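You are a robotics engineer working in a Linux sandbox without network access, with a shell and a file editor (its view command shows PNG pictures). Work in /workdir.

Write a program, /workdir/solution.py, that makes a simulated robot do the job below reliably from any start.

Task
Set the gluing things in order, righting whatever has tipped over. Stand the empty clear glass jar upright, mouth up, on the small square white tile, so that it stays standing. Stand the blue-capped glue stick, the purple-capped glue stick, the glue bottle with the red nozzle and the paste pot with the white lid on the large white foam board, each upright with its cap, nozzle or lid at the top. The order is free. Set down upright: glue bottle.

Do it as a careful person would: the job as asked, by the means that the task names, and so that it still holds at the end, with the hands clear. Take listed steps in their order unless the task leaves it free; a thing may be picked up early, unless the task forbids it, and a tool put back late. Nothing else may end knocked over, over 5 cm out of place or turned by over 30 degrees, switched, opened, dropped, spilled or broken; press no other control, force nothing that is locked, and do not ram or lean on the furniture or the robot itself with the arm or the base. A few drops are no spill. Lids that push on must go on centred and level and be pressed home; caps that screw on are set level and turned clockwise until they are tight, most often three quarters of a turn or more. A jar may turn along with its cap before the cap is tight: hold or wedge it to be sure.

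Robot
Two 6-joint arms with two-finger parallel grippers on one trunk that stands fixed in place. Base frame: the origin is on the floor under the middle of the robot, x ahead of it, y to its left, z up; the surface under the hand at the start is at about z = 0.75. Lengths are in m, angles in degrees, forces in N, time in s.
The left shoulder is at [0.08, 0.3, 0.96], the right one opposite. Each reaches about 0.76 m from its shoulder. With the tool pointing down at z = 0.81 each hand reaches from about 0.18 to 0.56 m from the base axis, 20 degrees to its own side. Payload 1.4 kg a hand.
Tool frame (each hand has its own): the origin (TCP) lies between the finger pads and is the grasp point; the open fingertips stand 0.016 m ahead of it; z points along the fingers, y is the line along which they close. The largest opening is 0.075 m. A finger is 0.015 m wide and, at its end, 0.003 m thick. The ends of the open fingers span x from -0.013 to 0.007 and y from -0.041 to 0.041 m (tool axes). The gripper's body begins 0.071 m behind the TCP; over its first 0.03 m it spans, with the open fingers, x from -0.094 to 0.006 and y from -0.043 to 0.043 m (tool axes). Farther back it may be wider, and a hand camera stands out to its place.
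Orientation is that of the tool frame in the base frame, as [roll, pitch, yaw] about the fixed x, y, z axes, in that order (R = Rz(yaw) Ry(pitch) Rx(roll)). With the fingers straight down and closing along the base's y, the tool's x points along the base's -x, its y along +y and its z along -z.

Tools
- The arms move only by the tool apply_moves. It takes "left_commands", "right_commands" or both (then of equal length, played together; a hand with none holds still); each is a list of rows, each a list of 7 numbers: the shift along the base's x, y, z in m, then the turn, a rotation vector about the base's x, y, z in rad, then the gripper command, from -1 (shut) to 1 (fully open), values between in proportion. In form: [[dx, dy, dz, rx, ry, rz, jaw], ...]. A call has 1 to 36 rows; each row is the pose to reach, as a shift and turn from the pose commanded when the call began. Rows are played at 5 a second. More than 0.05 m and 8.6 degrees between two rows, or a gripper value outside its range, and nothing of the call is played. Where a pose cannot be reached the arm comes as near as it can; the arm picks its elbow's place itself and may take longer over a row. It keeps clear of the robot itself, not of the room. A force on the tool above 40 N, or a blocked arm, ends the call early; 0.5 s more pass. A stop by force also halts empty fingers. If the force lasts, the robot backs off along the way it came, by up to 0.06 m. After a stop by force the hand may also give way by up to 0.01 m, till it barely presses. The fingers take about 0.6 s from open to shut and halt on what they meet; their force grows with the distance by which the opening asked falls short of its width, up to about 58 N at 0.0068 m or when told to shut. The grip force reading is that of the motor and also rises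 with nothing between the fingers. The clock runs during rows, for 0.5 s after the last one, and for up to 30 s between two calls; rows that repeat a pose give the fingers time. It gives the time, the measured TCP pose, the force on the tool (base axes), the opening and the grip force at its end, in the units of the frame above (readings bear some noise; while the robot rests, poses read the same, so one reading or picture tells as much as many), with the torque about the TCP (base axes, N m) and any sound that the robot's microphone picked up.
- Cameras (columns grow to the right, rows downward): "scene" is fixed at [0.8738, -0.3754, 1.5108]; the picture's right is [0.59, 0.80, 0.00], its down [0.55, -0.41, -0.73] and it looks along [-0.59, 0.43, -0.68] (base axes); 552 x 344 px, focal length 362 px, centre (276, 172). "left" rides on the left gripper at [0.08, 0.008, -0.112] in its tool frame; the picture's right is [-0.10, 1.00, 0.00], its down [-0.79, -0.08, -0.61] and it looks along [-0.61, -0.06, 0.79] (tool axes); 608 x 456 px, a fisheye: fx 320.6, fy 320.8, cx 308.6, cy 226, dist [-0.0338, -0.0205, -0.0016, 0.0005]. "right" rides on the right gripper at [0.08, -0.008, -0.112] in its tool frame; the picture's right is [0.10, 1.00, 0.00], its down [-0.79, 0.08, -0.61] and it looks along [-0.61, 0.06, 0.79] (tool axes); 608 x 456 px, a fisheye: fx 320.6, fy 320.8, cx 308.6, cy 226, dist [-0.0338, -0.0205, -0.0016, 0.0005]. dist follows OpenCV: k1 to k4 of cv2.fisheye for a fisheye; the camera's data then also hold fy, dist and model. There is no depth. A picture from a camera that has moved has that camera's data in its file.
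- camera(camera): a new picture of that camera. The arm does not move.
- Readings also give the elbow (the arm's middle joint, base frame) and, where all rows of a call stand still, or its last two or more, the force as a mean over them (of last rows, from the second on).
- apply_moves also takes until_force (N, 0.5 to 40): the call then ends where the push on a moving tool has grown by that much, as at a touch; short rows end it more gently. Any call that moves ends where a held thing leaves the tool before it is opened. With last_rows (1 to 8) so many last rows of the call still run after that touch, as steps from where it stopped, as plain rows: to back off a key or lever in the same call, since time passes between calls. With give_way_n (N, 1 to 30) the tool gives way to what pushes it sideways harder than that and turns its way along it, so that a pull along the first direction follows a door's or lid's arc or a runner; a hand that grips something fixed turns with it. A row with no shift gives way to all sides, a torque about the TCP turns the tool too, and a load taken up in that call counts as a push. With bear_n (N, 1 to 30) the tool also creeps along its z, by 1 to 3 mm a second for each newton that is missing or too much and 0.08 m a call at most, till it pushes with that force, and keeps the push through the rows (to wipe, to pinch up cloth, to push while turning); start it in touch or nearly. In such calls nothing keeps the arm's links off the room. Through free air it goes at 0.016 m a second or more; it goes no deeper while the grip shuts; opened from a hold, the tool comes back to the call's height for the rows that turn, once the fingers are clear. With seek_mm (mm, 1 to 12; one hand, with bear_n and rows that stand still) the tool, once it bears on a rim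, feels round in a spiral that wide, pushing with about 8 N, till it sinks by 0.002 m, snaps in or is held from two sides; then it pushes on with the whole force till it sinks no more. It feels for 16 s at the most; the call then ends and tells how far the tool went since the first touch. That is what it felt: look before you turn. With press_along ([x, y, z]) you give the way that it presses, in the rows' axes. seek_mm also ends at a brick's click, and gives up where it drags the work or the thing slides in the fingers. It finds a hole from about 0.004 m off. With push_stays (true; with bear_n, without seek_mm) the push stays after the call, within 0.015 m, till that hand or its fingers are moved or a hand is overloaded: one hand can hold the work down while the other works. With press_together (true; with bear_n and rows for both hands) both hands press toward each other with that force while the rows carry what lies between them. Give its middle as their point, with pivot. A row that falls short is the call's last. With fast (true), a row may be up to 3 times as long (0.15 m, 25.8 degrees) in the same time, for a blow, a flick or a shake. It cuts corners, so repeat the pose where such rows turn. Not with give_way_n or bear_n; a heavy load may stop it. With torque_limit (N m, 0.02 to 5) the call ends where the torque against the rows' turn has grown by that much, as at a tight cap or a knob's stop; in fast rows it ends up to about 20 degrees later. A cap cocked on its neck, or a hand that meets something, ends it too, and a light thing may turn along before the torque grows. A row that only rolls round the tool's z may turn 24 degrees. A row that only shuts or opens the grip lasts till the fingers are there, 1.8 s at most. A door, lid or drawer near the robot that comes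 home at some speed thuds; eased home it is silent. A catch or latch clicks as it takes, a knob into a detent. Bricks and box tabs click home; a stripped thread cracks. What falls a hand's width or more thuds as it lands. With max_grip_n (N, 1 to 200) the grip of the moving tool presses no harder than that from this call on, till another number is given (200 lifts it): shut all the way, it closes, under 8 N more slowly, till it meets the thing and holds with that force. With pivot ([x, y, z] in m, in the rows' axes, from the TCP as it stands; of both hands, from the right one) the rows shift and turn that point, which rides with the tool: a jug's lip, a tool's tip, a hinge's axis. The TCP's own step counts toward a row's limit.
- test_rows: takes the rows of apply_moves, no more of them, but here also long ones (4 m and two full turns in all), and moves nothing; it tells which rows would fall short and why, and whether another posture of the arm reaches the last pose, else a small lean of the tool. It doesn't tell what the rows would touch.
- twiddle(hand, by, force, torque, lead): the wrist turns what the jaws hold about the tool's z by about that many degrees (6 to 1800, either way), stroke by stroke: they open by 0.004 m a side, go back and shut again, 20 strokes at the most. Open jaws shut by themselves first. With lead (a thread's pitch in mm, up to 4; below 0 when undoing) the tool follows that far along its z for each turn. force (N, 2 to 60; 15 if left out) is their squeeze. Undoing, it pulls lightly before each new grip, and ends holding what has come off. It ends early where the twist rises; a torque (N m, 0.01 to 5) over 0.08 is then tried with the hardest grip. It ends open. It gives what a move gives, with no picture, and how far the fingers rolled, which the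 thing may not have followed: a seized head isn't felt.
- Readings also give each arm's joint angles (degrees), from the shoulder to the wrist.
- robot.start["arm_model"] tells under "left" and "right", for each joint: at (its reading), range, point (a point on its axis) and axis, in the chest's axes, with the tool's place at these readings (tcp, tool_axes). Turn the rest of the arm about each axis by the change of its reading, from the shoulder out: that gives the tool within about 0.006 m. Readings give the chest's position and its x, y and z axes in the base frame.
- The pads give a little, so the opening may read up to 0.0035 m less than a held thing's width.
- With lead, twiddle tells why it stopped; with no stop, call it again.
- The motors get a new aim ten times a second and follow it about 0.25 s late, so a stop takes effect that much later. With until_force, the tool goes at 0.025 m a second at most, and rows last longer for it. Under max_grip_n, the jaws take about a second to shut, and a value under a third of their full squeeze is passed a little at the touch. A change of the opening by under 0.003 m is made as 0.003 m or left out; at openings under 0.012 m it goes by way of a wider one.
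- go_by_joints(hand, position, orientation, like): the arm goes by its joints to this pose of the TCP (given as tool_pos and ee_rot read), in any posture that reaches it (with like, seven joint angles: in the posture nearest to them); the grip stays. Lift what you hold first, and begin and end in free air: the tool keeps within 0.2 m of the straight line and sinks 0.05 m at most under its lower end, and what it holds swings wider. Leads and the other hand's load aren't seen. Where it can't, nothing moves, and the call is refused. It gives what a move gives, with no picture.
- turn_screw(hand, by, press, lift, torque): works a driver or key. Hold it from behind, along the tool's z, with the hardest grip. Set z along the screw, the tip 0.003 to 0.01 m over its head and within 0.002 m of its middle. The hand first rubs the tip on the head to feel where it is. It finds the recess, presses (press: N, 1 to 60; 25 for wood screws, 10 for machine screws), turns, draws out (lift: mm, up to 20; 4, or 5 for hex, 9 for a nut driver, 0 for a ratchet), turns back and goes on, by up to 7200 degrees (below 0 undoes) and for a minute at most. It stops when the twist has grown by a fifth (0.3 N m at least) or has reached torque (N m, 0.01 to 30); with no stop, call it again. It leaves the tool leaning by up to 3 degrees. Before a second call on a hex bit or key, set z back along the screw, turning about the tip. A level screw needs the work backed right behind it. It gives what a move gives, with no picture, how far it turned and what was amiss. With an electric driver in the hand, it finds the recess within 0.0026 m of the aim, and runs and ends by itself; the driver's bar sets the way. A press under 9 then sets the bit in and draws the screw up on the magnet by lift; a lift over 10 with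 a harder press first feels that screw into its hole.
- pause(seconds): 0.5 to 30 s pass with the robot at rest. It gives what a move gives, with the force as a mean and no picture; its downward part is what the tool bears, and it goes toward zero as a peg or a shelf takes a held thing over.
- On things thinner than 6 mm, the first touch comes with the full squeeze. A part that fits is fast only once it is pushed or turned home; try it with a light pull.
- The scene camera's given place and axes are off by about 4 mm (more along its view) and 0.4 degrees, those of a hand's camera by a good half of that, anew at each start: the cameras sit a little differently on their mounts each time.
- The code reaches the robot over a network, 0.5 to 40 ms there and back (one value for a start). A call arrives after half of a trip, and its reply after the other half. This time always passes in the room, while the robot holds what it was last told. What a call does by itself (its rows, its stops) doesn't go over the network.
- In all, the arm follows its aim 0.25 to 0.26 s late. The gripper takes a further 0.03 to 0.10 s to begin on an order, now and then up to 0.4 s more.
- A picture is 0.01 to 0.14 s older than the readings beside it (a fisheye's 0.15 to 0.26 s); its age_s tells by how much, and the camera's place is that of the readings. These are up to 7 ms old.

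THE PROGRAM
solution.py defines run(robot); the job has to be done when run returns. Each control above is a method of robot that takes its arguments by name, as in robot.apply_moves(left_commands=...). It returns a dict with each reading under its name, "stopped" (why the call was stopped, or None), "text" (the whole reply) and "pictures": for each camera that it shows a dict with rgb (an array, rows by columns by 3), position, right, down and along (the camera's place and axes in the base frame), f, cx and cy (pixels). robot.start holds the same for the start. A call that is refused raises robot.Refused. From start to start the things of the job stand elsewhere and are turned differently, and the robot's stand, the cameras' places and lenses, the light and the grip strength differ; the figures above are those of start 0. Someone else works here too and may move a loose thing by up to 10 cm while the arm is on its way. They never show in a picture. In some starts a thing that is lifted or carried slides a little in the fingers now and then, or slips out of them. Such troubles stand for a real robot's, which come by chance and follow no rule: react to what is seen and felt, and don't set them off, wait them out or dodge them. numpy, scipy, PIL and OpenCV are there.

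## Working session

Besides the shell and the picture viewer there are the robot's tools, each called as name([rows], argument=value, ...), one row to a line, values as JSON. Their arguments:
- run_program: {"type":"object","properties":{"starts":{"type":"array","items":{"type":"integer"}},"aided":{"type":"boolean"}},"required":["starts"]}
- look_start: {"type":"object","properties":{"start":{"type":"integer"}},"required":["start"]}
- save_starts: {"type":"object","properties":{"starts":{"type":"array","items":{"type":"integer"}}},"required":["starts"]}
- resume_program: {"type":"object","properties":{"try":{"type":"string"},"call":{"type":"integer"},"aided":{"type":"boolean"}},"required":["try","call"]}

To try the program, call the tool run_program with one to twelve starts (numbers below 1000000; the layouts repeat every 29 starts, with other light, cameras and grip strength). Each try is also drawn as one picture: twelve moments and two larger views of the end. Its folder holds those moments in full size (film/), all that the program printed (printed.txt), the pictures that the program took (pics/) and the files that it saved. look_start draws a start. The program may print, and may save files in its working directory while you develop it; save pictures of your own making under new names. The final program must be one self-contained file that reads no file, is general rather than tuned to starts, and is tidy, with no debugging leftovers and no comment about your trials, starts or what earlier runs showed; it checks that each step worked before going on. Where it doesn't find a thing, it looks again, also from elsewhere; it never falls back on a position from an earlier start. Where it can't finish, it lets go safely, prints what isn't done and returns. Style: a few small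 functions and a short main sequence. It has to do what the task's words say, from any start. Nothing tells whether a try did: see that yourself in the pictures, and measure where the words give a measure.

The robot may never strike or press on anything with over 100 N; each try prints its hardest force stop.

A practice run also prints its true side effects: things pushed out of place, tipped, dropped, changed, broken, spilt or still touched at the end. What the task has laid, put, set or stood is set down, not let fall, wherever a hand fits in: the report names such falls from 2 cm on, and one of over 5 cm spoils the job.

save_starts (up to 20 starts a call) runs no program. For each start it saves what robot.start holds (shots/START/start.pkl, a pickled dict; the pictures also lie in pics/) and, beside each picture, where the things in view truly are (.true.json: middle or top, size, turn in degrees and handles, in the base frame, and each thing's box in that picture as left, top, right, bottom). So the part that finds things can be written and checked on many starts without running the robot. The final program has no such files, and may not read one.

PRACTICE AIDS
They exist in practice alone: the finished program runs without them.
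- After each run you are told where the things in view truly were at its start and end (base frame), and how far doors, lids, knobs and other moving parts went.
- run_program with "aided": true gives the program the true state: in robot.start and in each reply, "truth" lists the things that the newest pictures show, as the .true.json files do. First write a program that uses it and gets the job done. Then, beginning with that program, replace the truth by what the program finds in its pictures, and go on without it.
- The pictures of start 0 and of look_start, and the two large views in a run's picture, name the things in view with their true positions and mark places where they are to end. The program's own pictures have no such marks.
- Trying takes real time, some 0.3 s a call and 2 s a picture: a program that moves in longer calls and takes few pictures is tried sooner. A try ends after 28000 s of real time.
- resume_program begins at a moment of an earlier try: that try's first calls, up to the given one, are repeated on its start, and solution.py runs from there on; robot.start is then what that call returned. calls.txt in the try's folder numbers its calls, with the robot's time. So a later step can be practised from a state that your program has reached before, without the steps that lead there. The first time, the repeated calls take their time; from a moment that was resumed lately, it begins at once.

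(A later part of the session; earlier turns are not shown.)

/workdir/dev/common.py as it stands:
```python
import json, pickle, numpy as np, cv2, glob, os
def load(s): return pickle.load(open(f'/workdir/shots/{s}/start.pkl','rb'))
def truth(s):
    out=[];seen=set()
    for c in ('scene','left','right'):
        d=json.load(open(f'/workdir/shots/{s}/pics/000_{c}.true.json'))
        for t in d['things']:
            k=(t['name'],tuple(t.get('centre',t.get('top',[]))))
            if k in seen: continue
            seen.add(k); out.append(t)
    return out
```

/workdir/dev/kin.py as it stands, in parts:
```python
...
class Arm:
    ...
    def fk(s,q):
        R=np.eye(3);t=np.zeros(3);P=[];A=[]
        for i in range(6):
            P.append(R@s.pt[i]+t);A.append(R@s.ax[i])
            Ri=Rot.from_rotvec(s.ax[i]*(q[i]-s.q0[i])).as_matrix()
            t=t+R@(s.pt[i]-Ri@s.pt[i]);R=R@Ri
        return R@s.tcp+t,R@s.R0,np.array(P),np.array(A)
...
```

View /workdir/runs/003_start0/film.png

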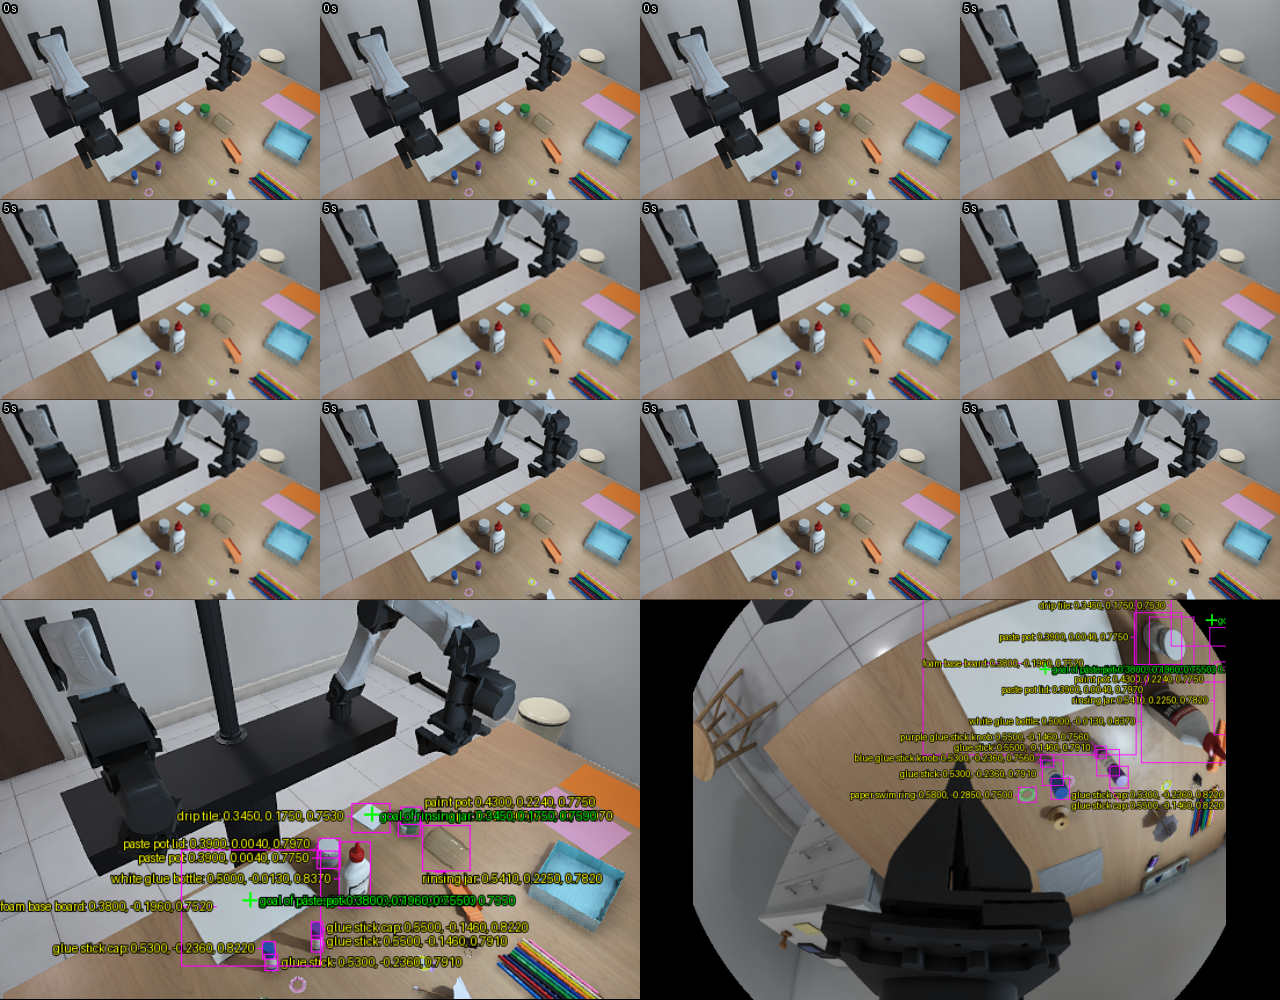

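```bash
cd /workdir
cat > solution.py <<'E'
import time, pickle, numpy as np
from scipy.spatial.transform import Rotation as Rot
def tool(psi,p):
    return Rot.from_euler('z',psi,degrees=True).as_matrix()@Rot.from_euler('y',-p,degrees=True).as_matrix()@np.diag([-1.,1,-1])
def run(robot):
    T={t['name']:t for t in robot.start['truth'] if 'centre' in t}
    b=np.array(T['foam base board']['centre'])
    out=[]
    def shot(side,pos,psi,p):
        try:
            r=robot.go_by_joints(hand=side,position=[float(x) for x in pos],orientation=[float(x) for x in Rot.from_matrix(tool(psi,p)).as_euler('xyz',degrees=True)])
        except robot.Refused as e:
            print('refused',pos,psi,p); return
        r=robot.pause(seconds=0.6)
        c=robot.camera(camera=side)
        out.append(dict(side=side,cmd=(pos,psi,p),r={k:v for k,v in r.items() if k not in('truth','pictures')},pic=c['pictures'][side],scene=robot.camera(camera='scene')['pictures']['scene'] if len(out)%4==0 else None))
    for x,y,z,psi,p in [(0,-0.05,0.98,0,0),(-0.05,-0.05,0.98,0,0),(-0.08,0,0.98,0,0),(-0.08,-0.1,0.98,0,0),(-0.05,-0.05,0.93,0,0),(-0.03,-0.03,0.90,0,0),(0,-0.05,0.95,0,20),(0.05,-0.05,0.95,0,20),(-0.08,-0.05,0.93,0,-20),(0,-0.08,0.95,45,0),(0,-0.08,0.95,90,0),(0,-0.1,0.93,90,-25),(0,-0.05,0.95,-45,0),(0,-0.05,0.95,-90,0),(0,-0.05,0.98,0,0)]:
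        shot('right',[b[0]+x,b[1]+y,z],psi,p)
    robot.go_by_joints(hand='right',position=[0.25,-0.55,1.0],orientation=[180,0,130])
    j=np.array(T['rinsing jar']['centre'])
    for x,y,z,psi,p in [(-0.15,0,0.98,0,0),(-0.1,0,0.98,0,15),(-0.06,0,0.92,0,25),(-0.03,0,0.86,0,25),(-0.2,-0.05,0.98,-60,0),(-0.2,-0.1,1.0,-60,20),(-0.2,-0.15,1.0,-70,25)]:
        shot('left',[j[0]+x,j[1]+y,z],psi,p)
    pickle.dump((robot.start,out),open('cal.pkl','wb'))
E
```

```text
(no output)
```

run_program(starts=[0,8,12], aided=true)

```text
start 0: the program ran to its end; ended at 46 s after 73 calls; force stops 0; side effects: none; picture: runs/004_start0/film.png
truly, at the start (base frame, m): rinsing jar middle [0.541, 0.225, 0.782], turned -89.0 degrees; drip tile middle [0.345, 0.175, 0.753], turned -171.0 degrees; white glue bottle middle [0.5, -0.013, 0.837], turned -85.0 degrees; foam base board top [0.38, -0.196, 0.755], turned -90.0 degrees; glue stick middle [0.53, -0.236, 0.791], turned -90.0 degrees; glue stick middle [0.55, -0.146, 0.791], turned -90.0 degrees; paste pot middle [0.39, 0.004, 0.775], turned -90.0 degrees; paint pot lid middle [0.43, 0.224, 0.797], turned -90.0 degrees; paint pot middle [0.43, 0.224, 0.775], turned -90.0 degrees; glue stick cap middle [0.53, -0.236, 0.822], turned -90.0 degrees; foam base board middle [0.38, -0.196, 0.752], turned -90.0 degrees; blue glue stick knob middle [0.53, -0.236, 0.756], turned to -0.0 degrees (shut 0.0, open 720.0); glue stick cap middle [0.55, -0.146, 0.822], turned -90.0 degrees; paper swim ring middle [0.58, -0.285, 0.75], its own corners [[0.569, -0.274, 0.75], [0.569, -0.296, 0.75], [0.591, -0.296, 0.75], [0.591, -0.274, 0.75]], 100% lying open; paper swim ring middle [0.585, -0.215, 0.75], its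 own corners [[0.574, -0.204, 0.75], [0.574, -0.226, 0.75], [0.596, -0.226, 0.75], [0.596, -0.204, 0.75]], 100% lying open; wooden parasol stand middle [0.65, -0.245, 0.763], turned -90.0 degrees
truly, at the end (base frame, m): rinsing jar middle [0.541, 0.225, 0.782], turned -89.0 degrees; drip tile middle [0.345, 0.175, 0.753], turned -171.0 degrees; white glue bottle middle [0.5, -0.013, 0.837], turned -85.0 degrees; foam base board top [0.38, -0.196, 0.755], turned -90.0 degrees; glue stick middle [0.53, -0.236, 0.791], turned -90.0 degrees; glue stick middle [0.55, -0.146, 0.791], turned -90.0 degrees; paste pot middle [0.39, 0.004, 0.775], turned -90.0 degrees; paste pot lid middle [0.39, 0.004, 0.797], turned -90.0 degrees; paint pot lid middle [0.43, 0.224, 0.797], turned -90.0 degrees; paint pot middle [0.43, 0.224, 0.775], turned -90.0 degrees; glue stick cap middle [0.55, -0.146, 0.822], turned -90.0 degrees; foam base board middle [0.38, -0.196, 0.752], turned -90.0 degrees; purple glue stick knob middle [0.55, -0.146, 0.756], turned to -0.0 degrees (shut 0.0, open 720.0); paper slide middle [0.656, 0.163, 0.761], its own corners [[0.6, 0.208, 0.758], [0.585, 0.173, 0.758], [0.694, 0.132, 0.75], [0.705, 0.157, 0.75]], 75% lying open; glue stick cap middle [0.53, -0.236, 0.822], turned -90.0 degrees; paper swim ring middle [0.693, -0.002, 0.75], its own corners [[0.682, 0.009, 0.75], [0.682, -0.013, 0.75], [0.704, -0.013, 0.75], [0.704, 0.009, 0.75]], 100% lying open
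truly, parts that move: blue glue stick knob turns from 0 (shut) to 720 (open) degrees: -0 at the start, -0 to -0 on the way, -0 at the end; purple glue stick knob turns from 0 (shut) to 720 (open) degrees: -0 at the start, -0 to -0 on the way, -0 at the end; black binder clip jaw turns from 0 (shut) to 38 (open) degrees: -0 at the start, -0 to -0 on the way, -0 at the end

start 8: the program ran to its end; ended at 47 s after 73 calls; force stops 0; side effects: none; picture: runs/004_start8/film.png
truly, at the start (base frame, m): rinsing jar middle [0.591, 0.246, 0.782], turned -89.0 degrees; drip tile middle [0.37, 0.158, 0.753], turned -159.0 degrees; white glue bottle middle [0.551, 0.074, 0.837], turned 108.0 degrees; foam base board top [0.43, -0.175, 0.755], turned -90.0 degrees; glue stick middle [0.58, -0.215, 0.791], turned -90.0 degrees; glue stick middle [0.6, -0.125, 0.791], turned -90.0 degrees; paste pot middle [0.44, 0.025, 0.775], turned -90.0 degrees; paint pot lid middle [0.48, 0.245, 0.797], turned -90.0 degrees; paint pot middle [0.48, 0.245, 0.775], turned -90.0 degrees; foam base board middle [0.43, -0.175, 0.752], turned -90.0 degrees; glue stick cap middle [0.58, -0.215, 0.822], turned -90.0 degrees; blue glue stick knob middle [0.58, -0.215, 0.756], turned to -0.0 degrees (shut 0.0, open 720.0); paper swim ring middle [0.635, -0.315, 0.75], its own corners [[0.624, -0.304, 0.75], [0.624, -0.326, 0.75], [0.646, -0.326, 0.75], [0.646, -0.304, 0.75]], 100% lying open; glue stick cap middle [0.6, -0.125, 0.822], turned -90.0 degrees; paper swim ring middle [0.63, -0.385, 0.75], its own corners [[0.619, -0.374, 0.75], [0.619, -0.396, 0.75], [0.641, -0.396, 0.75], [0.641, -0.374, 0.75]], 100% lying open; paste pot lid middle [0.44, 0.025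, 0.797], turned -90.0 degrees
truly, at the end (base frame, m): rinsing jar middle [0.591, 0.246, 0.782], turned -89.0 degrees; drip tile middle [0.37, 0.158, 0.753], turned -159.0 degrees; white glue bottle middle [0.551, 0.074, 0.837], turned 108.0 degrees; foam base board top [0.43, -0.175, 0.755], turned -90.0 degrees; glue stick middle [0.58, -0.215, 0.791], turned -90.0 degrees; glue stick middle [0.6, -0.125, 0.791], turned -90.0 degrees; paste pot middle [0.44, 0.025, 0.775], turned -90.0 degrees; paste pot lid middle [0.44, 0.025, 0.797], turned -90.0 degrees; paint pot lid middle [0.48, 0.245, 0.797], turned -90.0 degrees; paint pot middle [0.48, 0.245, 0.775], turned -90.0 degrees; glue stick cap middle [0.6, -0.125, 0.822], turned -90.0 degrees; foam base board middle [0.43, -0.175, 0.752], turned -90.0 degrees; purple glue stick knob middle [0.6, -0.125, 0.756], turned to -0.0 degrees (shut 0.0, open 720.0); paper slide middle [0.706, 0.063, 0.761], its own corners [[0.65, 0.108, 0.758], [0.635, 0.073, 0.758], [0.744, 0.032, 0.75], [0.755, 0.057, 0.75]], 75% lying open; glue stick cap middle [0.58, -0.215, 0.822], turned -90.0 degrees; blue glue stick knob middle [0.58, -0.215, 0.756], turned to -0.0 degrees (shut 0.0, open 720.0)
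truly, parts that move: blue glue stick knob turns from 0 (shut) to 720 (open) degrees: -0 at the start, -0 to -0 on the way, -0 at the end; purple glue stick knob turns from 0 (shut) to 720 (open) degrees: -0 at the start, -0 to -0 on the way, -0 at the end; black binder clip jaw turns from 0 (shut) to 38 (open) degrees: -0 at the start, -0 to -0 on the way, -0 at the end; black binder clip upper wire turns from 0 (shut) to 160 (open) degrees: -0 at the start, -0 to -0 on the way, -0 at the end

start 12: the program ran to its end; ended at 46 s after 73 calls; force stops 0; side effects: none; picture: runs/004_start12/film.png
truly, at the start (base frame, m): rinsing jar middle [0.541, 0.198, 0.782], turned -89.0 degrees; drip tile middle [0.327, 0.18, 0.753], turned 136.0 degrees; white glue bottle middle [0.467, 0.071, 0.837], turned -169.0 degrees; foam base board top [0.38, -0.223, 0.755], turned -90.0 degrees; glue stick middle [0.53, -0.263, 0.791], turned -90.0 degrees; glue stick middle [0.55, -0.173, 0.791], turned -90.0 degrees; paste pot middle [0.39, -0.023, 0.775], turned -90.0 degrees; paint pot lid middle [0.43, 0.197, 0.797], turned -90.0 degrees; glue stick cap middle [0.53, -0.263, 0.822], turned -90.0 degrees; foam base board middle [0.38, -0.223, 0.752], turned -90.0 degrees; paint pot middle [0.43, 0.197, 0.775], turned -90.0 degrees; blue glue stick knob middle [0.53, -0.263, 0.756], turned to -0.0 degrees (shut 0.0, open 720.0); glue stick cap middle [0.55, -0.173, 0.822], turned -90.0 degrees; paper swim ring middle [0.58, -0.335, 0.75], its own corners [[0.569, -0.324, 0.75], [0.569, -0.346, 0.75], [0.591, -0.346, 0.75], [0.591, -0.324, 0.75]], 100% lying open; paper swim ring middle [0.585, -0.265, 0.75], its own corners [[0.574, -0.254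, 0.75], [0.574, -0.276, 0.75], [0.596, -0.276, 0.75], [0.596, -0.254, 0.75]], 100% lying open; purple glue stick knob middle [0.55, -0.173, 0.756], turned to -0.0 degrees (shut 0.0, open 720.0)
truly, at the end (base frame, m): rinsing jar middle [0.541, 0.198, 0.782], turned -89.0 degrees; drip tile middle [0.327, 0.18, 0.753], turned 136.0 degrees; white glue bottle middle [0.467, 0.071, 0.837], turned -169.0 degrees; foam base board top [0.38, -0.223, 0.755], turned -90.0 degrees; glue stick middle [0.53, -0.263, 0.791], turned -90.0 degrees; glue stick middle [0.55, -0.173, 0.791], turned -90.0 degrees; paste pot middle [0.39, -0.023, 0.775], turned -90.0 degrees; paste pot lid middle [0.39, -0.023, 0.797], turned -90.0 degrees; paint pot lid middle [0.43, 0.197, 0.797], turned -90.0 degrees; paint pot middle [0.43, 0.197, 0.775], turned -90.0 degrees; glue stick cap middle [0.55, -0.173, 0.822], turned -90.0 degrees; foam base board middle [0.38, -0.223, 0.752], turned -90.0 degrees; purple glue stick knob middle [0.55, -0.173, 0.756], turned to -0.0 degrees (shut 0.0, open 720.0); paper slide middle [0.656, 0.113, 0.761], its own corners [[0.6, 0.158, 0.758], [0.585, 0.123, 0.758], [0.694, 0.082, 0.75], [0.705, 0.107, 0.75]], 75% lying open; glue stick cap middle [0.53, -0.263, 0.822], turned -90.0 degrees; blue glue stick knob middle [0.53, -0.263, 0.756], turned to -0.0 degrees (shut 0.0, open 720.0)
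truly, parts that move: blue glue stick knob turns from 0 (shut) to 720 (open) degrees: -0 at the start, -0 to -0 on the way, -0 at the end; purple glue stick knob turns from 0 (shut) to 720 (open) degrees: -0 at the start, -0 to -0 on the way, -0 at the end; black binder clip jaw turns from 0 (shut) to 38 (open) degrees: -0 at the start, -0 to -0 on the way, -0 at the end
```

```bash
cd /workdir/dev; cat >> common.py <<'E'
from scipy.spatial.transform import Rotation as Rot
class Cam:
    def __init__(s,p):
        s.rgb=p['rgb']; s.c=np.array(p['position'],float); s.R=Rot.from_matrix(np.array([p['right'],p['down'],p['along']]).T).as_matrix()
        s.f=np.array([p['f'],p.get('fy',p['f'])]); s.pp=np.array([p['cx'],p['cy']]); s.k=p.get('dist')
    def project(s,P,R=None,c=None):
        R=s.R if R is None else R; c=s.c if c is None else c
        X=(np.asarray(P)-c)@R
        if s.k is None: return X[...,:2]/X[...,2:]*s.f+s.pp
        r=np.hypot(X[...,0],X[...,1])+1e-12; t=np.arctan2(r,X[...,2]); t2=t*t
        td=t*(1+t2*(s.k[0]+t2*(s.k[1]+t2*(s.k[2]+t2*s.k[3]))))
        return X[...,:2]*(td/r)[...,None]*s.f+s.pp
def rect(c,sx,sy,yaw,z,n=12):
    a=np.radians(yaw);u=np.array([np.cos(a),np.sin(a)]);v=np.array([-u[1],u[0]])
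    C=[np.array(c[:2])+i*sx/2*u+j*sy/2*v for i,j in((1,1),(1,-1),(-1,-1),(-1,1),(1,1))]
    P=np.vstack([np.linspace(C[i],C[i+1],n) for i in range(4)]); return np.c_[P,np.full(len(P),z)]
def circ(c,r,z,n=24):
    a=np.linspace(0,2*np.pi,n); return np.c_[c[0]+r*np.cos(a),c[1]+r*np.sin(a),np.full(n,z)]
def curves(T):
    out=[]
    for t in T:
        if 'centre' not in t: continue
        n=t['name'];c=t['centre']
        if n in('foam base board','drip tile'): out.append(rect(c,t['size'][0],t['size'][1],t['yaw'],t['foot_top_z'][1]))
        if n=='glue stick': out+= [circ(c,0.01,0.75),circ(c,0.0105,0.833)]
        if n in('paste pot','paint pot'): out+= [circ(c,0.026,0.75),circ(c,0.024,0.803)]
    return out
E
python3 -c "
from common import *
st,out=pickle.load(open('../runs/004_start12/cal.pkl','rb'))
ims=[]
for i in [0,5,7,8,10,13,15,17,18,19,20,21]:
    o=out[i];cam=Cam(o['pic']);im=cam.rgb[:,:,::-1].copy()
    for C in curves(st['truth']): cv2.polylines(im,[np.int32(cam.project(C)*16)],False,(0,0,255),1,cv2.LINE_AA,4)
    cv2.putText(im,str(i),(5,20),0,0.7,(0,255,255),2);ims.append(im)
cv2.imwrite('../view/cal.png',np.vstack([np.hstack(ims[i*3:i*3+3]) for i in range(4)]))
"
```

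```text
(no output)
```

View /workdir/view/cal.png

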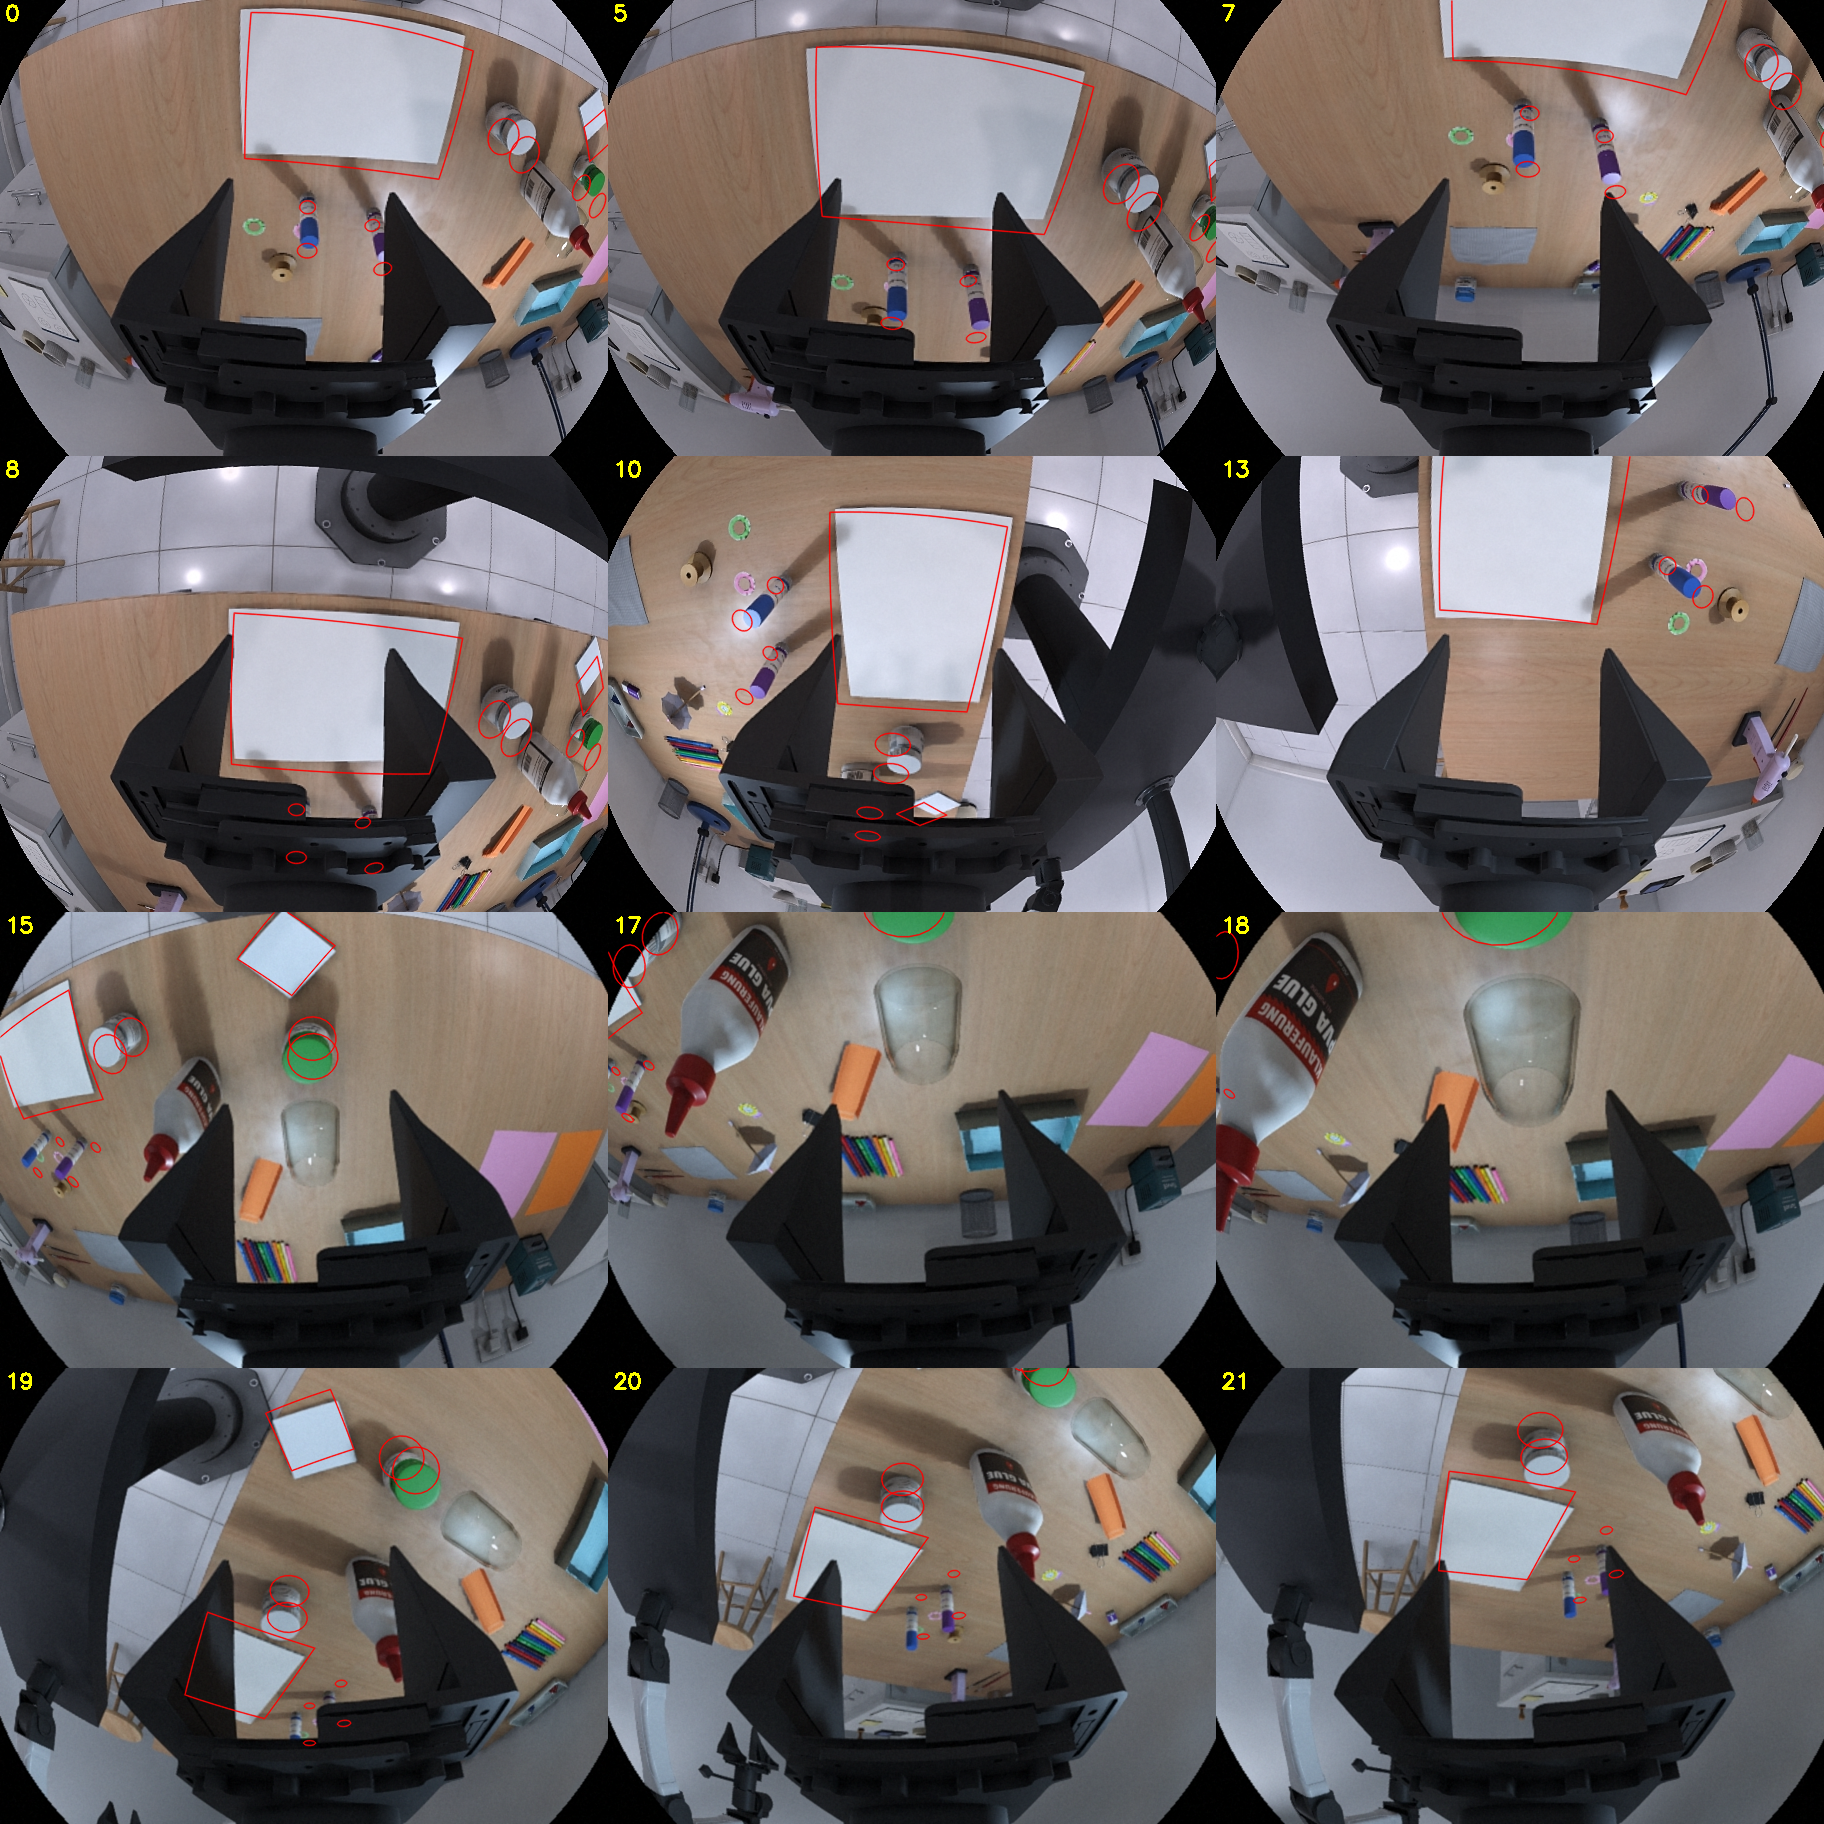

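```bash
cd /workdir/dev; cat > posefit.py <<'E'
from common import *
from scipy.optimize import least_squares
from scipy.ndimage import map_coordinates
def feats(rgb):
    f=cv2.GaussianBlur(rgb.astype(np.float32),(0,0),0.7)+3
    L=np.log(f)
    return L
def sample(F,uv): return map_coordinates(F,[uv[...,1],uv[...,0]],order=1,mode='nearest')
def fitpose(cam,T,R0=None,c0=None,prior=0.0):
    L=feats(cam.rgb); F=L[...,2]+0.5*(L[...,2]-L[...,0]); dark=cv2.dilate((cam.rgb.max(2)<55).astype(np.uint8),np.ones((9,9)))
    G=L[...,1]-L[...,0]
    items=[]
    for t in T:
        if 'centre' not in t: continue
        if t['name'] in('foam base board','drip tile'):
            a=np.radians(t['yaw']);u=np.array([np.cos(a),np.sin(a),0]);v=np.array([-u[1],u[0],0]);c=np.array(t['centre']);c[2]=t['foot_top_z'][1]
            for n,m,h,w in((u,v,0,1),(-u,v,0,1),(v,u,1,0),(-v,u,1,0)):
                for s in np.linspace(-.45,.45,20 if t['size'][0]>0.1 else 8):
                    items.append((c+n*t['size'][h]/2+m*s*t['size'][w],n))
    P=np.array([i[0] for i in items]);N=np.array([i[1] for i in items])
    R=cam.R if R0 is None else R0;c=cam.c if c0 is None else c0
    x=np.zeros(6)
    pose=lambda x:(Rot.from_rotvec(x[:3]).as_matrix()@R,c+x[3:])
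    for w in (25,20,12,6,3,3):
        uv=cam.project(P,*pose(x));T3=np.cross(N,[0,0,1]);tg=cam.project(P+1e-3*T3,*pose(x))-uv;n=np.c_[tg[:,1],-tg[:,0]];n/=np.linalg.norm(n,axis=1)[:,None]
        n*=np.sign(((cam.project(P+1e-3*N,*pose(x))-uv)*n).sum(1))[:,None]
        s=np.arange(-w,w+.1,0.25);S=uv[:,None]+s[None,:,None]*n[:,None]
        g=sample(F,S-n[:,None])-sample(F,S+n[:,None]);g[sample(dark,S)>0]=0
        k=g.argmax(1);ok=(g.max(1)>0.15)&(uv[:,0]>3)&(uv[:,0]<604)&(uv[:,1]>3)&(uv[:,1]<452)
        tgt=S[np.arange(len(P)),k]
        res=lambda x:np.r_[((cam.project(P,*pose(x))-tgt)*n).sum(1)[ok],x[:3]*10,x[3:]*(300 if w>10 else 30)]
        x=least_squares(res,x,loss='cauchy',f_scale=max(0.5,w/6)).x
    return pose(x),np.median(np.abs(res(x)[:-6])),ok.sum()
if __name__=='__main__':
  np.set_printoptions(precision=1,suppress=True,linewidth=200)
  for s in (0,8,12):
    st,out=pickle.load(open(f'../runs/004_start{s}/cal.pkl','rb'))
    print('start',s)
    for i,o in enumerate(out):
        if i in(16,17,18): continue
        cam=Cam(o['pic']);(R,c),m,n=fitpose(cam,st['truth'])
        sd=o['side'];Rt=Rot.from_euler('xyz',o['r'][sd+'_ee_rot'],degrees=True).as_matrix();p=np.array(o['r'][sd+'_tool_pos'])
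        D=R@cam.R.T; ptrue=c+D@(p-cam.c)
        rv=Rot.from_matrix(D).as_rotvec(degrees=True)
        print(i,o['cmd'][1:],'rotW',rv,'rotT',rv@Rt,'dTCP',(ptrue-p)*1e3,'dTCP_T',(ptrue-p)@Rt*1e3,'res %.2f'%m,n)
E
python3 posefit.py
```

```text
start 0
0 (0, 0) rotW [ 0.6 -0.7 -1.9] rotT [-0.6 -0.7  1.9] dTCP [ 3.6  2.6 -0.9] dTCP_T [-3.6  2.6  0.9] res 0.24 95
1 (0, 0) rotW [ 0.6 -0.6 -1.9] rotT [-0.6 -0.6  1.9] dTCP [ 3.8  1.7 -0.9] dTCP_T [-3.8  1.7  0.9] res 0.16 75
2 (0, 0) rotW [ 0.7 -0.5 -1.8] rotT [-0.8 -0.5  1.8] dTCP [ 3.7  1.9 -0.6] dTCP_T [-3.7  1.9  0.6] res 0.22 82
3 (0, 0) rotW [ 0.6 -0.9 -1.7] rotT [-0.6 -0.9  1.7] dTCP [ 3.   3.2 -1.2] dTCP_T [-3.   3.2  1.2] res 0.23 84
4 (0, 0) rotW [ 0.6 -0.6 -1.9] rotT [-0.6 -0.6  1.9] dTCP [ 3.6  1.6 -0.1] dTCP_T [-3.6  1.6  0.1] res 0.24 76
5 (0, 0) rotW [ 0.7 -0.7 -1.9] rotT [-0.7 -0.7  1.9] dTCP [ 2.7  1.4 -0.2] dTCP_T [-2.7  1.4  0.2] res 0.22 55
6 (0, 20) rotW [ 1.6 -0.9 -1.2] rotT [-1.1 -0.9  1.6] dTCP [0.6 1.6 0.4] dTCP_T [-0.7  1.6 -0.2] res 0.22 41
7 (0, 20) rotW [ 1.2 -0.3 -1.4] rotT [-0.7 -0.3  1.8] dTCP [2.2 2.6 0.6] dTCP_T [-2.2  2.6  0.2] res 0.19 28
8 (0, -20) rotW [-0.  -1.2 -1.7] rotT [-0.6 -1.2  1.6] dTCP [ 4.5  2.5 -2.9] dTCP_T [-5.2  2.5  1.2] res 0.24 75
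9 (45, 0) rotW [ 0.7 -0.5 -1.8] rotT [-0.2 -0.9  1.8] dTCP [-0.7  2.8 -1.2] dTCP_T [-1.5  2.5  1.2] res 0.01 82
10 (90, 0) rotW [ 0.6 -0.4 -2. ] rotT [ 0.4 -0.7  2. ] dTCP [-3.2 -0.6 -0.9] dTCP_T [0.6 3.2 1. ] res 0.25 80
11 (90, -25) rotW [ 1.   0.  -1.9] rotT [-0.8 -1.1  1.7] dTCP [ 1.9 -1.  -3.1] dTCP_T [-0.4 -1.9  3.2] res 0.18 37
12 (-45, 0) rotW [ 0.2 -0.9 -1.6] rotT [-0.8 -0.5  1.6] dTCP [ 5.2  1.  -0.6] dTCP_T [-3.1  4.3  0.5] res 0.01 50
13 (-90, 0) rotW [ 0.2 -1.3 -1.6] rotT [-1.3  0.2  1.6] dTCP [ 3.6 -3.5 -0.7] dTCP_T [-3.5  3.5  0.7] res 0.24 49
14 (0, 0) rotW [ 0.6 -0.9 -2. ] rotT [-0.6 -0.9  2. ] dTCP [ 2.9  1.4 -0.9] dTCP_T [-2.9  1.4  0.9] res 0.22 81
15 (0, 0) rotW [2.9 0.2 0.6] rotT [-2.9  0.2 -0.6] dTCP [ 5.3  0.7 -3.3] dTCP_T [-5.3  0.7  3.2] res 0.19 70
19 (-60, 0) rotW [ 3.2 -1.8  0.6] rotT [-3.1  1.9 -0.6] dTCP [-0.2  1.2 -1. ] dTCP_T [1.2 0.5 1. ] res 0.17 57
20 (-60, 20) rotW [ 2.9 -0.8  1.7] rotT [-2.6  2.1 -0.9] dTCP [ 2.   3.2 -4.5] dTCP_T [3.2 3.4 3.7] res 0.04 61
21 (-70, 25) rotW [ 3.2 -1.7  1.9] rotT [-3.3  2.4 -0.6] dTCP [-1.4 -0.8 -5.4] dTCP_T [ 2.  -1.5  5. ] res 0.23 57
start 8
0 (0, 0) rotW [ 0.3 -1.4  1.8] rotT [-0.3 -1.4 -1.8] dTCP [ 4.8  2.4 -4.5] dTCP_T [-4.8  2.4  4.5] res 0.25 106
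1 (0, 0) rotW [ 0.2 -1.4  1.7] rotT [-0.2 -1.4 -1.7] dTCP [ 5.2  2.7 -3.6] dTCP_T [-5.2  2.7  3.5] res 0.24 108
2 (0, 0) rotW [ 0.6 -1.3  1.8] rotT [-0.5 -1.3 -1.8] dTCP [ 4.9  3.3 -3.2] dTCP_T [-5.   3.2  3.2] res 0.25 95
3 (0, 0) rotW [ 0.1 -1.3  1.9] rotT [-0.  -1.3 -1.9] dTCP [ 6.1  3.8 -3.9] dTCP_T [-6.2  3.9  3.8] res 0.25 99
4 (0, 0) rotW [ 0.1 -1.4  1.6] rotT [-0.1 -1.4 -1.6] dTCP [ 5.2  3.1 -3.3] dTCP_T [-5.2  3.   3.3] res 0.23 102
5 (0, 0) rotW [ 0.5 -1.4  1.8] rotT [-0.5 -1.4 -1.7] dTCP [ 4.6  2.  -3.8] dTCP_T [-4.6  2.   3.8] res 0.26 91
6 (0, 20) rotW [ 0.1 -1.1  2.1] rotT [-0.8 -1.1 -2. ] dTCP [ 5.4  3.1 -0.1] dTCP_T [-5.   3.1  2. ] res 0.23 63
7 (0, 20) rotW [-0.  -1.4  1.9] rotT [-0.7 -1.4 -1.8] dTCP [ 3.3  2.7 -0.1] dTCP_T [-3.   2.8  1.2] res 0.18 40
8 (0, -20) rotW [ 0.8 -2.   1.8] rotT [-0.2 -2.  -1.9] dTCP [ 4.7  3.3 -7.7] dTCP_T [-7.   3.3  5.6] res 0.24 94
9 (45, 0) rotW [ 0.2 -1.3  1.8] rotT [ 0.8 -1.  -1.8] dTCP [ 2.8  5.9 -4.3] dTCP_T [-6.2  2.1  4.2] res 0.03 91
10 (90, 0) rotW [ 0.1 -1.4  1.6] rotT [ 1.4 -0.1 -1.6] dTCP [ 0.8  4.7 -3.8] dTCP_T [-4.7 -0.8  3.8] res 0.26 104
11 (90, -25) rotW [ 0.2 -0.3  1.4] rotT [ 0.8 -0.2 -1.2] dTCP [ 1.9  5.6 -5.1] dTCP_T [-7.3 -1.8  2.3] res 0.25 56
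12 (-45, 0) rotW [ 0.2 -1.7  2. ] rotT [-1.3 -1.2 -2. ] dTCP [ 3.7  1.3 -3.4] dTCP_T [-1.8  3.6  3.3] res 0.02 60
13 (-90, 0) rotW [-0.2 -1.8  2. ] rotT [-1.8 -0.2 -1.9] dTCP [ 2.3  0.5 -2.8] dTCP_T [0.5 2.3 2.8] res 0.23 49
14 (0, 0) rotW [ 0.2 -1.5  1.7] rotT [-0.2 -1.5 -1.7] dTCP [ 4.7  2.5 -3.7] dTCP_T [-4.7  2.6  3.7] res 0.24 108
15 (0, 0) rotW [-3.9  2.2 -4.1] rotT [4.  2.3 4. ] dTCP [ 35.6  -9.8 -17.2] dTCP_T [-35.6  -9.5  17.4] res 0.54 33
19 (-60, 0) rotW [-3.5 -3.1  5. ] rotT [-0.9 -4.5 -5. ] dTCP [-4.6 -6.  -0.3] dTCP_T [-2.9 -7.   0.3] res 0.16 68
20 (-60, 20) rotW [-3.9 -1.3  4.5] rotT [-0.7 -4.  -4.5] dTCP [-2.5 -4.4  6.3] dTCP_T [-4.6 -4.3 -5.1] res 0.23 78
21 (-70, 25) rotW [-4.  -0.8  4.2] rotT [-1.1 -4.1 -4.1] dTCP [-3.9 -5.9  3.9] dTCP_T [-5.4 -5.8 -1.9] res 0.22 77
start 12
0 (0, 0) rotW [ 1.9 -2.1 -2.7] rotT [-1.9 -2.1  2.7] dTCP [-0.9 -0.6  1.8] dTCP_T [ 0.9 -0.6 -1.8] res 0.24 101
1 (0, 0) rotW [ 1.9 -1.8 -2.7] rotT [-1.9 -1.8  2.7] dTCP [0.5 0.  3. ] dTCP_T [-0.5  0.  -3. ] res 0.24 108
2 (0, 0) rotW [ 2.3 -1.4 -2.6] rotT [-2.3 -1.4  2.6] dTCP [0.2 2.2 4.3] dTCP_T [-0.2  2.2 -4.3] res 0.24 99
3 (0, 0) rotW [ 1.6 -2.2 -2.3] rotT [-1.6 -2.2  2.3] dTCP [ 0.3 -0.   2.2] dTCP_T [-0.3 -0.  -2.2] res 0.24 89
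4 (0, 0) rotW [ 2.  -1.9 -2.5] rotT [-1.9 -1.9  2.6] dTCP [0.  0.6 2.9] dTCP_T [-0.1  0.6 -2.9] res 0.24 83
5 (0, 0) rotW [ 2.3 -1.9 -2.6] rotT [-2.3 -1.9  2.6] dTCP [-0.7  0.   2.7] dTCP_T [ 0.7  0.  -2.7] res 0.19 74
6 (0, 20) rotW [ 2.8 -1.6 -1.7] rotT [-2.1 -1.7  2.5] dTCP [-1.6  1.1  5.6] dTCP_T [-0.4  1.1 -5.8] res 0.22 48
7 (0, 20) rotW [ 2.8 -1.4 -1.8] rotT [-2.  -1.4  2.7] dTCP [-0.6  0.6  4.5] dTCP_T [-1.1  0.6 -4.4] res 0.23 39
8 (0, -20) rotW [ 1.2 -2.4 -2.7] rotT [-2.  -2.3  2.2] dTCP [ 1.3  1.4 -1.2] dTCP_T [-1.7  1.4  0.7] res 0.22 82
9 (45, 0) rotW [ 2.  -1.7 -2.5] rotT [-0.2 -2.6  2.5] dTCP [-0.3  1.   1.3] dTCP_T [-0.5  0.9 -1.3] res 0.05 96
10 (90, 0) rotW [ 2.2 -1.8 -2.7] rotT [ 1.8 -2.2  2.7] dTCP [-0.3 -0.5  2.3] dTCP_T [ 0.5  0.3 -2.3] res 0.24 104
11 (90, -25) rotW [ 2.3 -2.4 -2.6] rotT [ 1.1 -2.3  3.4] dTCP [-2.1  2.  -0.2] dTCP_T [-1.9  2.1 -0.7] res 0.22 47
12 (-45, 0) rotW [ 1.7 -1.9 -2.4] rotT [-2.5 -0.2  2.4] dTCP [0.7 1.3 3.8] dTCP_T [ 0.4  1.4 -3.8] res 0.02 59
13 (-90, 0) rotW [ 1.6 -2.1 -2.5] rotT [-2.1  1.6  2.5] dTCP [1.5 0.2 4.9] dTCP_T [ 0.2  1.5 -4.9] res 0.22 50
14 (0, 0) rotW [ 2.  -1.8 -2.6] rotT [-2.  -1.8  2.6] dTCP [-0.1 -0.6  1.9] dTCP_T [ 0.1 -0.6 -1.9] res 0.25 101
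15 (0, 0) rotW [0.4 1.7 3.7] rotT [-0.4  1.7 -3.7] dTCP [ 1.8  1.1 -1.7] dTCP_T [-1.8  1.1  1.7] res 0.25 94
19 (-60, 0) rotW [0.4 1.  3.4] rotT [ 0.7  0.9 -3.4] dTCP [-3.4  5.8 -4.6] dTCP_T [ 6.7 -0.1  4.7] res 0.19 66
20 (-60, 20) rotW [0.8 2.2 3.7] rotT [ 0.2  1.8 -4. ] dTCP [-3.   1.6 -6.8] dTCP_T [ 5.1 -1.8  5.4] res 0.06 67
21 (-70, 25) rotW [0.9 2.4 3.6] rotT [ 0.2  1.7 -4.1] dTCP [-3.7  3.3 -8.1] dTCP_T [ 7.3 -2.3  5.6] res 0.20 72
```

```bash
cd /workdir/dev; cat > errmodel.py <<'E'
from posefit import *
from kin import *
np.set_printoptions(precision=1,suppress=True,linewidth=200)
for s in (0,8,12):
    st,out=pickle.load(open(f'../runs/004_start{s}/cal.pkl','rb'))
    arm=Arm(st,'right');D=[]
    for i,o in enumerate(out[:15]):
        cam=Cam(o['pic']);(R,c),m,n=fitpose(cam,st['truth'])
        q=np.radians(np.array(o['r']['right_joint angles'])[[0,1,3,4,5,6]])
        Rt=Rot.from_euler('xyz',o['r']['right_ee_rot'],degrees=True).as_matrix();p=np.array(o['r']['right_tool_pos'])
        pf,Rf,P,A=arm.fk(q)
        if s==0: print('fk err',(pf-p)*1e3,Rot.from_matrix(Rf@Rt.T).as_rotvec(degrees=True),'cam in tool',(cam.c-p)@Rt*1e3)
        if n>45: D.append((cam,R,c,p,Rt,P,A))
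    def res(x,mode):
        r=[]
        for cam,R,c,p,Rt,P,A in D:
            w=x[:6]@A; t=x[:6]@np.cross(A,cam.c-P)
            if mode>=1: t=t+Rt@x[6:9]; w=w+Rt@x[9:12]
            if mode>=2: t=t+x[12:15]; w=w+x[15:18]; t=t+np.cross(x[15:18],cam.c-p)
            r.append(np.r_[(Rot.from_matrix(R@cam.R.T).as_rotvec()-w)*57.3/0.2,(c-cam.c-t)*1e3])
        return np.r_[np.ravel(r),x[:6]*57.3/5,x[6:9]*1e3/2,x[9:12]*57.3/0.3,x[12:15]*1e3/10,x[15:18]*57.3/3]
    for mode in (0,1,2):
        x=least_squares(res,np.zeros(18),args=(mode,)).x;r=res(x,mode)[:-18].reshape(-1,6)
        print(s,mode,'dq',np.degrees(x[:6]),'cam',x[6:9]*1e3,np.degrees(x[9:12]),'base',x[12:15]*1e3,np.degrees(x[15:]),'rms',np.round(r.std(0)*[2,2,2,1,1,1],1),np.abs(r).mean().round(2))
E
python3 errmodel.py
```

```text
fk err [-0.1 -0.3 -0.1] [-0.1 -0.1  0. ] cam in tool [  81.2   -7.1 -111.7]
fk err [-0.3  0.3  0.3] [ 0.1 -0.1  0. ] cam in tool [  81.1   -7.  -111.9]
fk err [-0.5 -0.2  0.1] [-0.1  0.1  0. ] cam in tool [  80.9   -7.1 -112. ]
fk err [ 0.1 -0.   0.1] [-0.  -0.1  0.1] cam in tool [  80.8   -7.5 -111.7]
fk err [-0.2  0.1 -0.3] [0. 0. 0.] cam in tool [  80.8   -7.1 -111.7]
fk err [-0.1  0.   0. ] [ 0.  -0.1  0. ] cam in tool [  81.    -7.3 -111.8]
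fk err [ 0.1 -0.1  0.2] [-0.1 -0.1 -0. ] cam in tool [  80.8   -6.9 -112. ]
fk err [ 0.4 -0.1  0.3] [ 0.1 -0.   0.1] cam in tool [  80.2   -7.2 -112.4]
fk err [0.3 0.2 0.1] [ 0.  -0.1  0.1] cam in tool [  80.5   -7.1 -111.4]
fk err [-0.3  0.   0.2] [-0. -0.  0.] cam in tool [  80.    -6.5 -111.9]
fk err [ 0.4 -0.3  0.1] [-0.  -0.1  0. ] cam in tool [  79.1   -6.6 -111.6]
fk err [-0.  -0.4 -0.2] [-0.  -0.  -0.1] cam in tool [  79.    -6.6 -111.9]
fk err [-0.1  0.1  0.3] [-0.1 -0.1  0. ] cam in tool [  81.1   -8.  -112.2]
fk err [-0.1 -0.4 -0. ] [-0. -0.  0.] cam in tool [  80.    -9.  -111.9]
fk err [ 0.   0.2 -0. ] [ 0.  -0.   0.1] cam in tool [  80.7   -7.2 -111.6]
0 0 dq [-0.3 -0.2  0.3 -1.  -0.5  1.6] cam [0. 0. 0.] [0. 0. 0.] base [0. 0. 0.] [0. 0. 0.] rms [1.3 2.3 1.3 1.6 1.1 0.6] 0.76
0 1 dq [-0.4 -0.5  1.  -1.2 -0.3  1.5] cam [-1.9  1.6 -1.1] [-0.3 -0.1 -0.1] base [0. 0. 0.] [0. 0. 0.] rms [0.9 1.8 1.4 0.8 0.8 0.5] 0.56
0 2 dq [-0.4 -0.7  1.1 -1.2 -0.4  2.1] cam [-1.9  1.2 -1.2] [-0.3 -0.1 -0. ] base [ 0.7 -0.3 -0.5] [-0.2  0.   0.7] rms [0.7 1.7 1.4 0.8 0.8 0.6] 0.54
8 0 dq [ 0.5 -0.2  1.  -2.2  0.  -1.3] cam [0. 0. 0.] [0. 0. 0.] base [0. 0. 0.] [0. 0. 0.] rms [1.6 2.7 1.7 1.8 1.5 1.1] 0.94
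8 1 dq [ 0.5 -0.8  1.3 -1.9  0.3 -1.3] cam [-2.9  0.8  2.1] [-0.3 -0.  -0. ] base [0. 0. 0.] [0. 0. 0.] rms [1.  2.  1.6 1.  0.9 1. ] 0.7
8 2 dq [-0.1  0.2 -0.3 -1.5 -0.3 -1.5] cam [-2.7  0.5  1.1] [-0.3  0.  -0. ] base [-5.2  1.3 -2. ] [-0.6  0.1  0.4] rms [1.1 1.9 1.4 0.9 0.9 0.5] 0.58
12 0 dq [-1.  -1.9  1.5 -1.6 -1.8  1.5] cam [0. 0. 0.] [0. 0. 0.] base [0. 0. 0.] [0. 0. 0.] rms [1.5 1.8 1.5 0.9 1.4 1.5] 0.83
12 1 dq [-0.8 -1.8  2.  -2.3 -1.8  1.6] cam [ 0.2 -1.5 -3.1] [ 0.  -0.1  0.1] base [0. 0. 0.] [0. 0. 0.] rms [1.2 1.7 1.4 0.7 0.9 1.5] 0.7
12 2 dq [-0.5  0.5 -0.4 -2.1 -1.6  2.3] cam [ 0.7 -1.7 -2.6] [-0.  -0.1  0.1] base [-10.2  -2.2   1.9] [0.2 0.2 0.3] rms [0.8 1.6 1.3 0.6 0.8 0.6] 0.52
```

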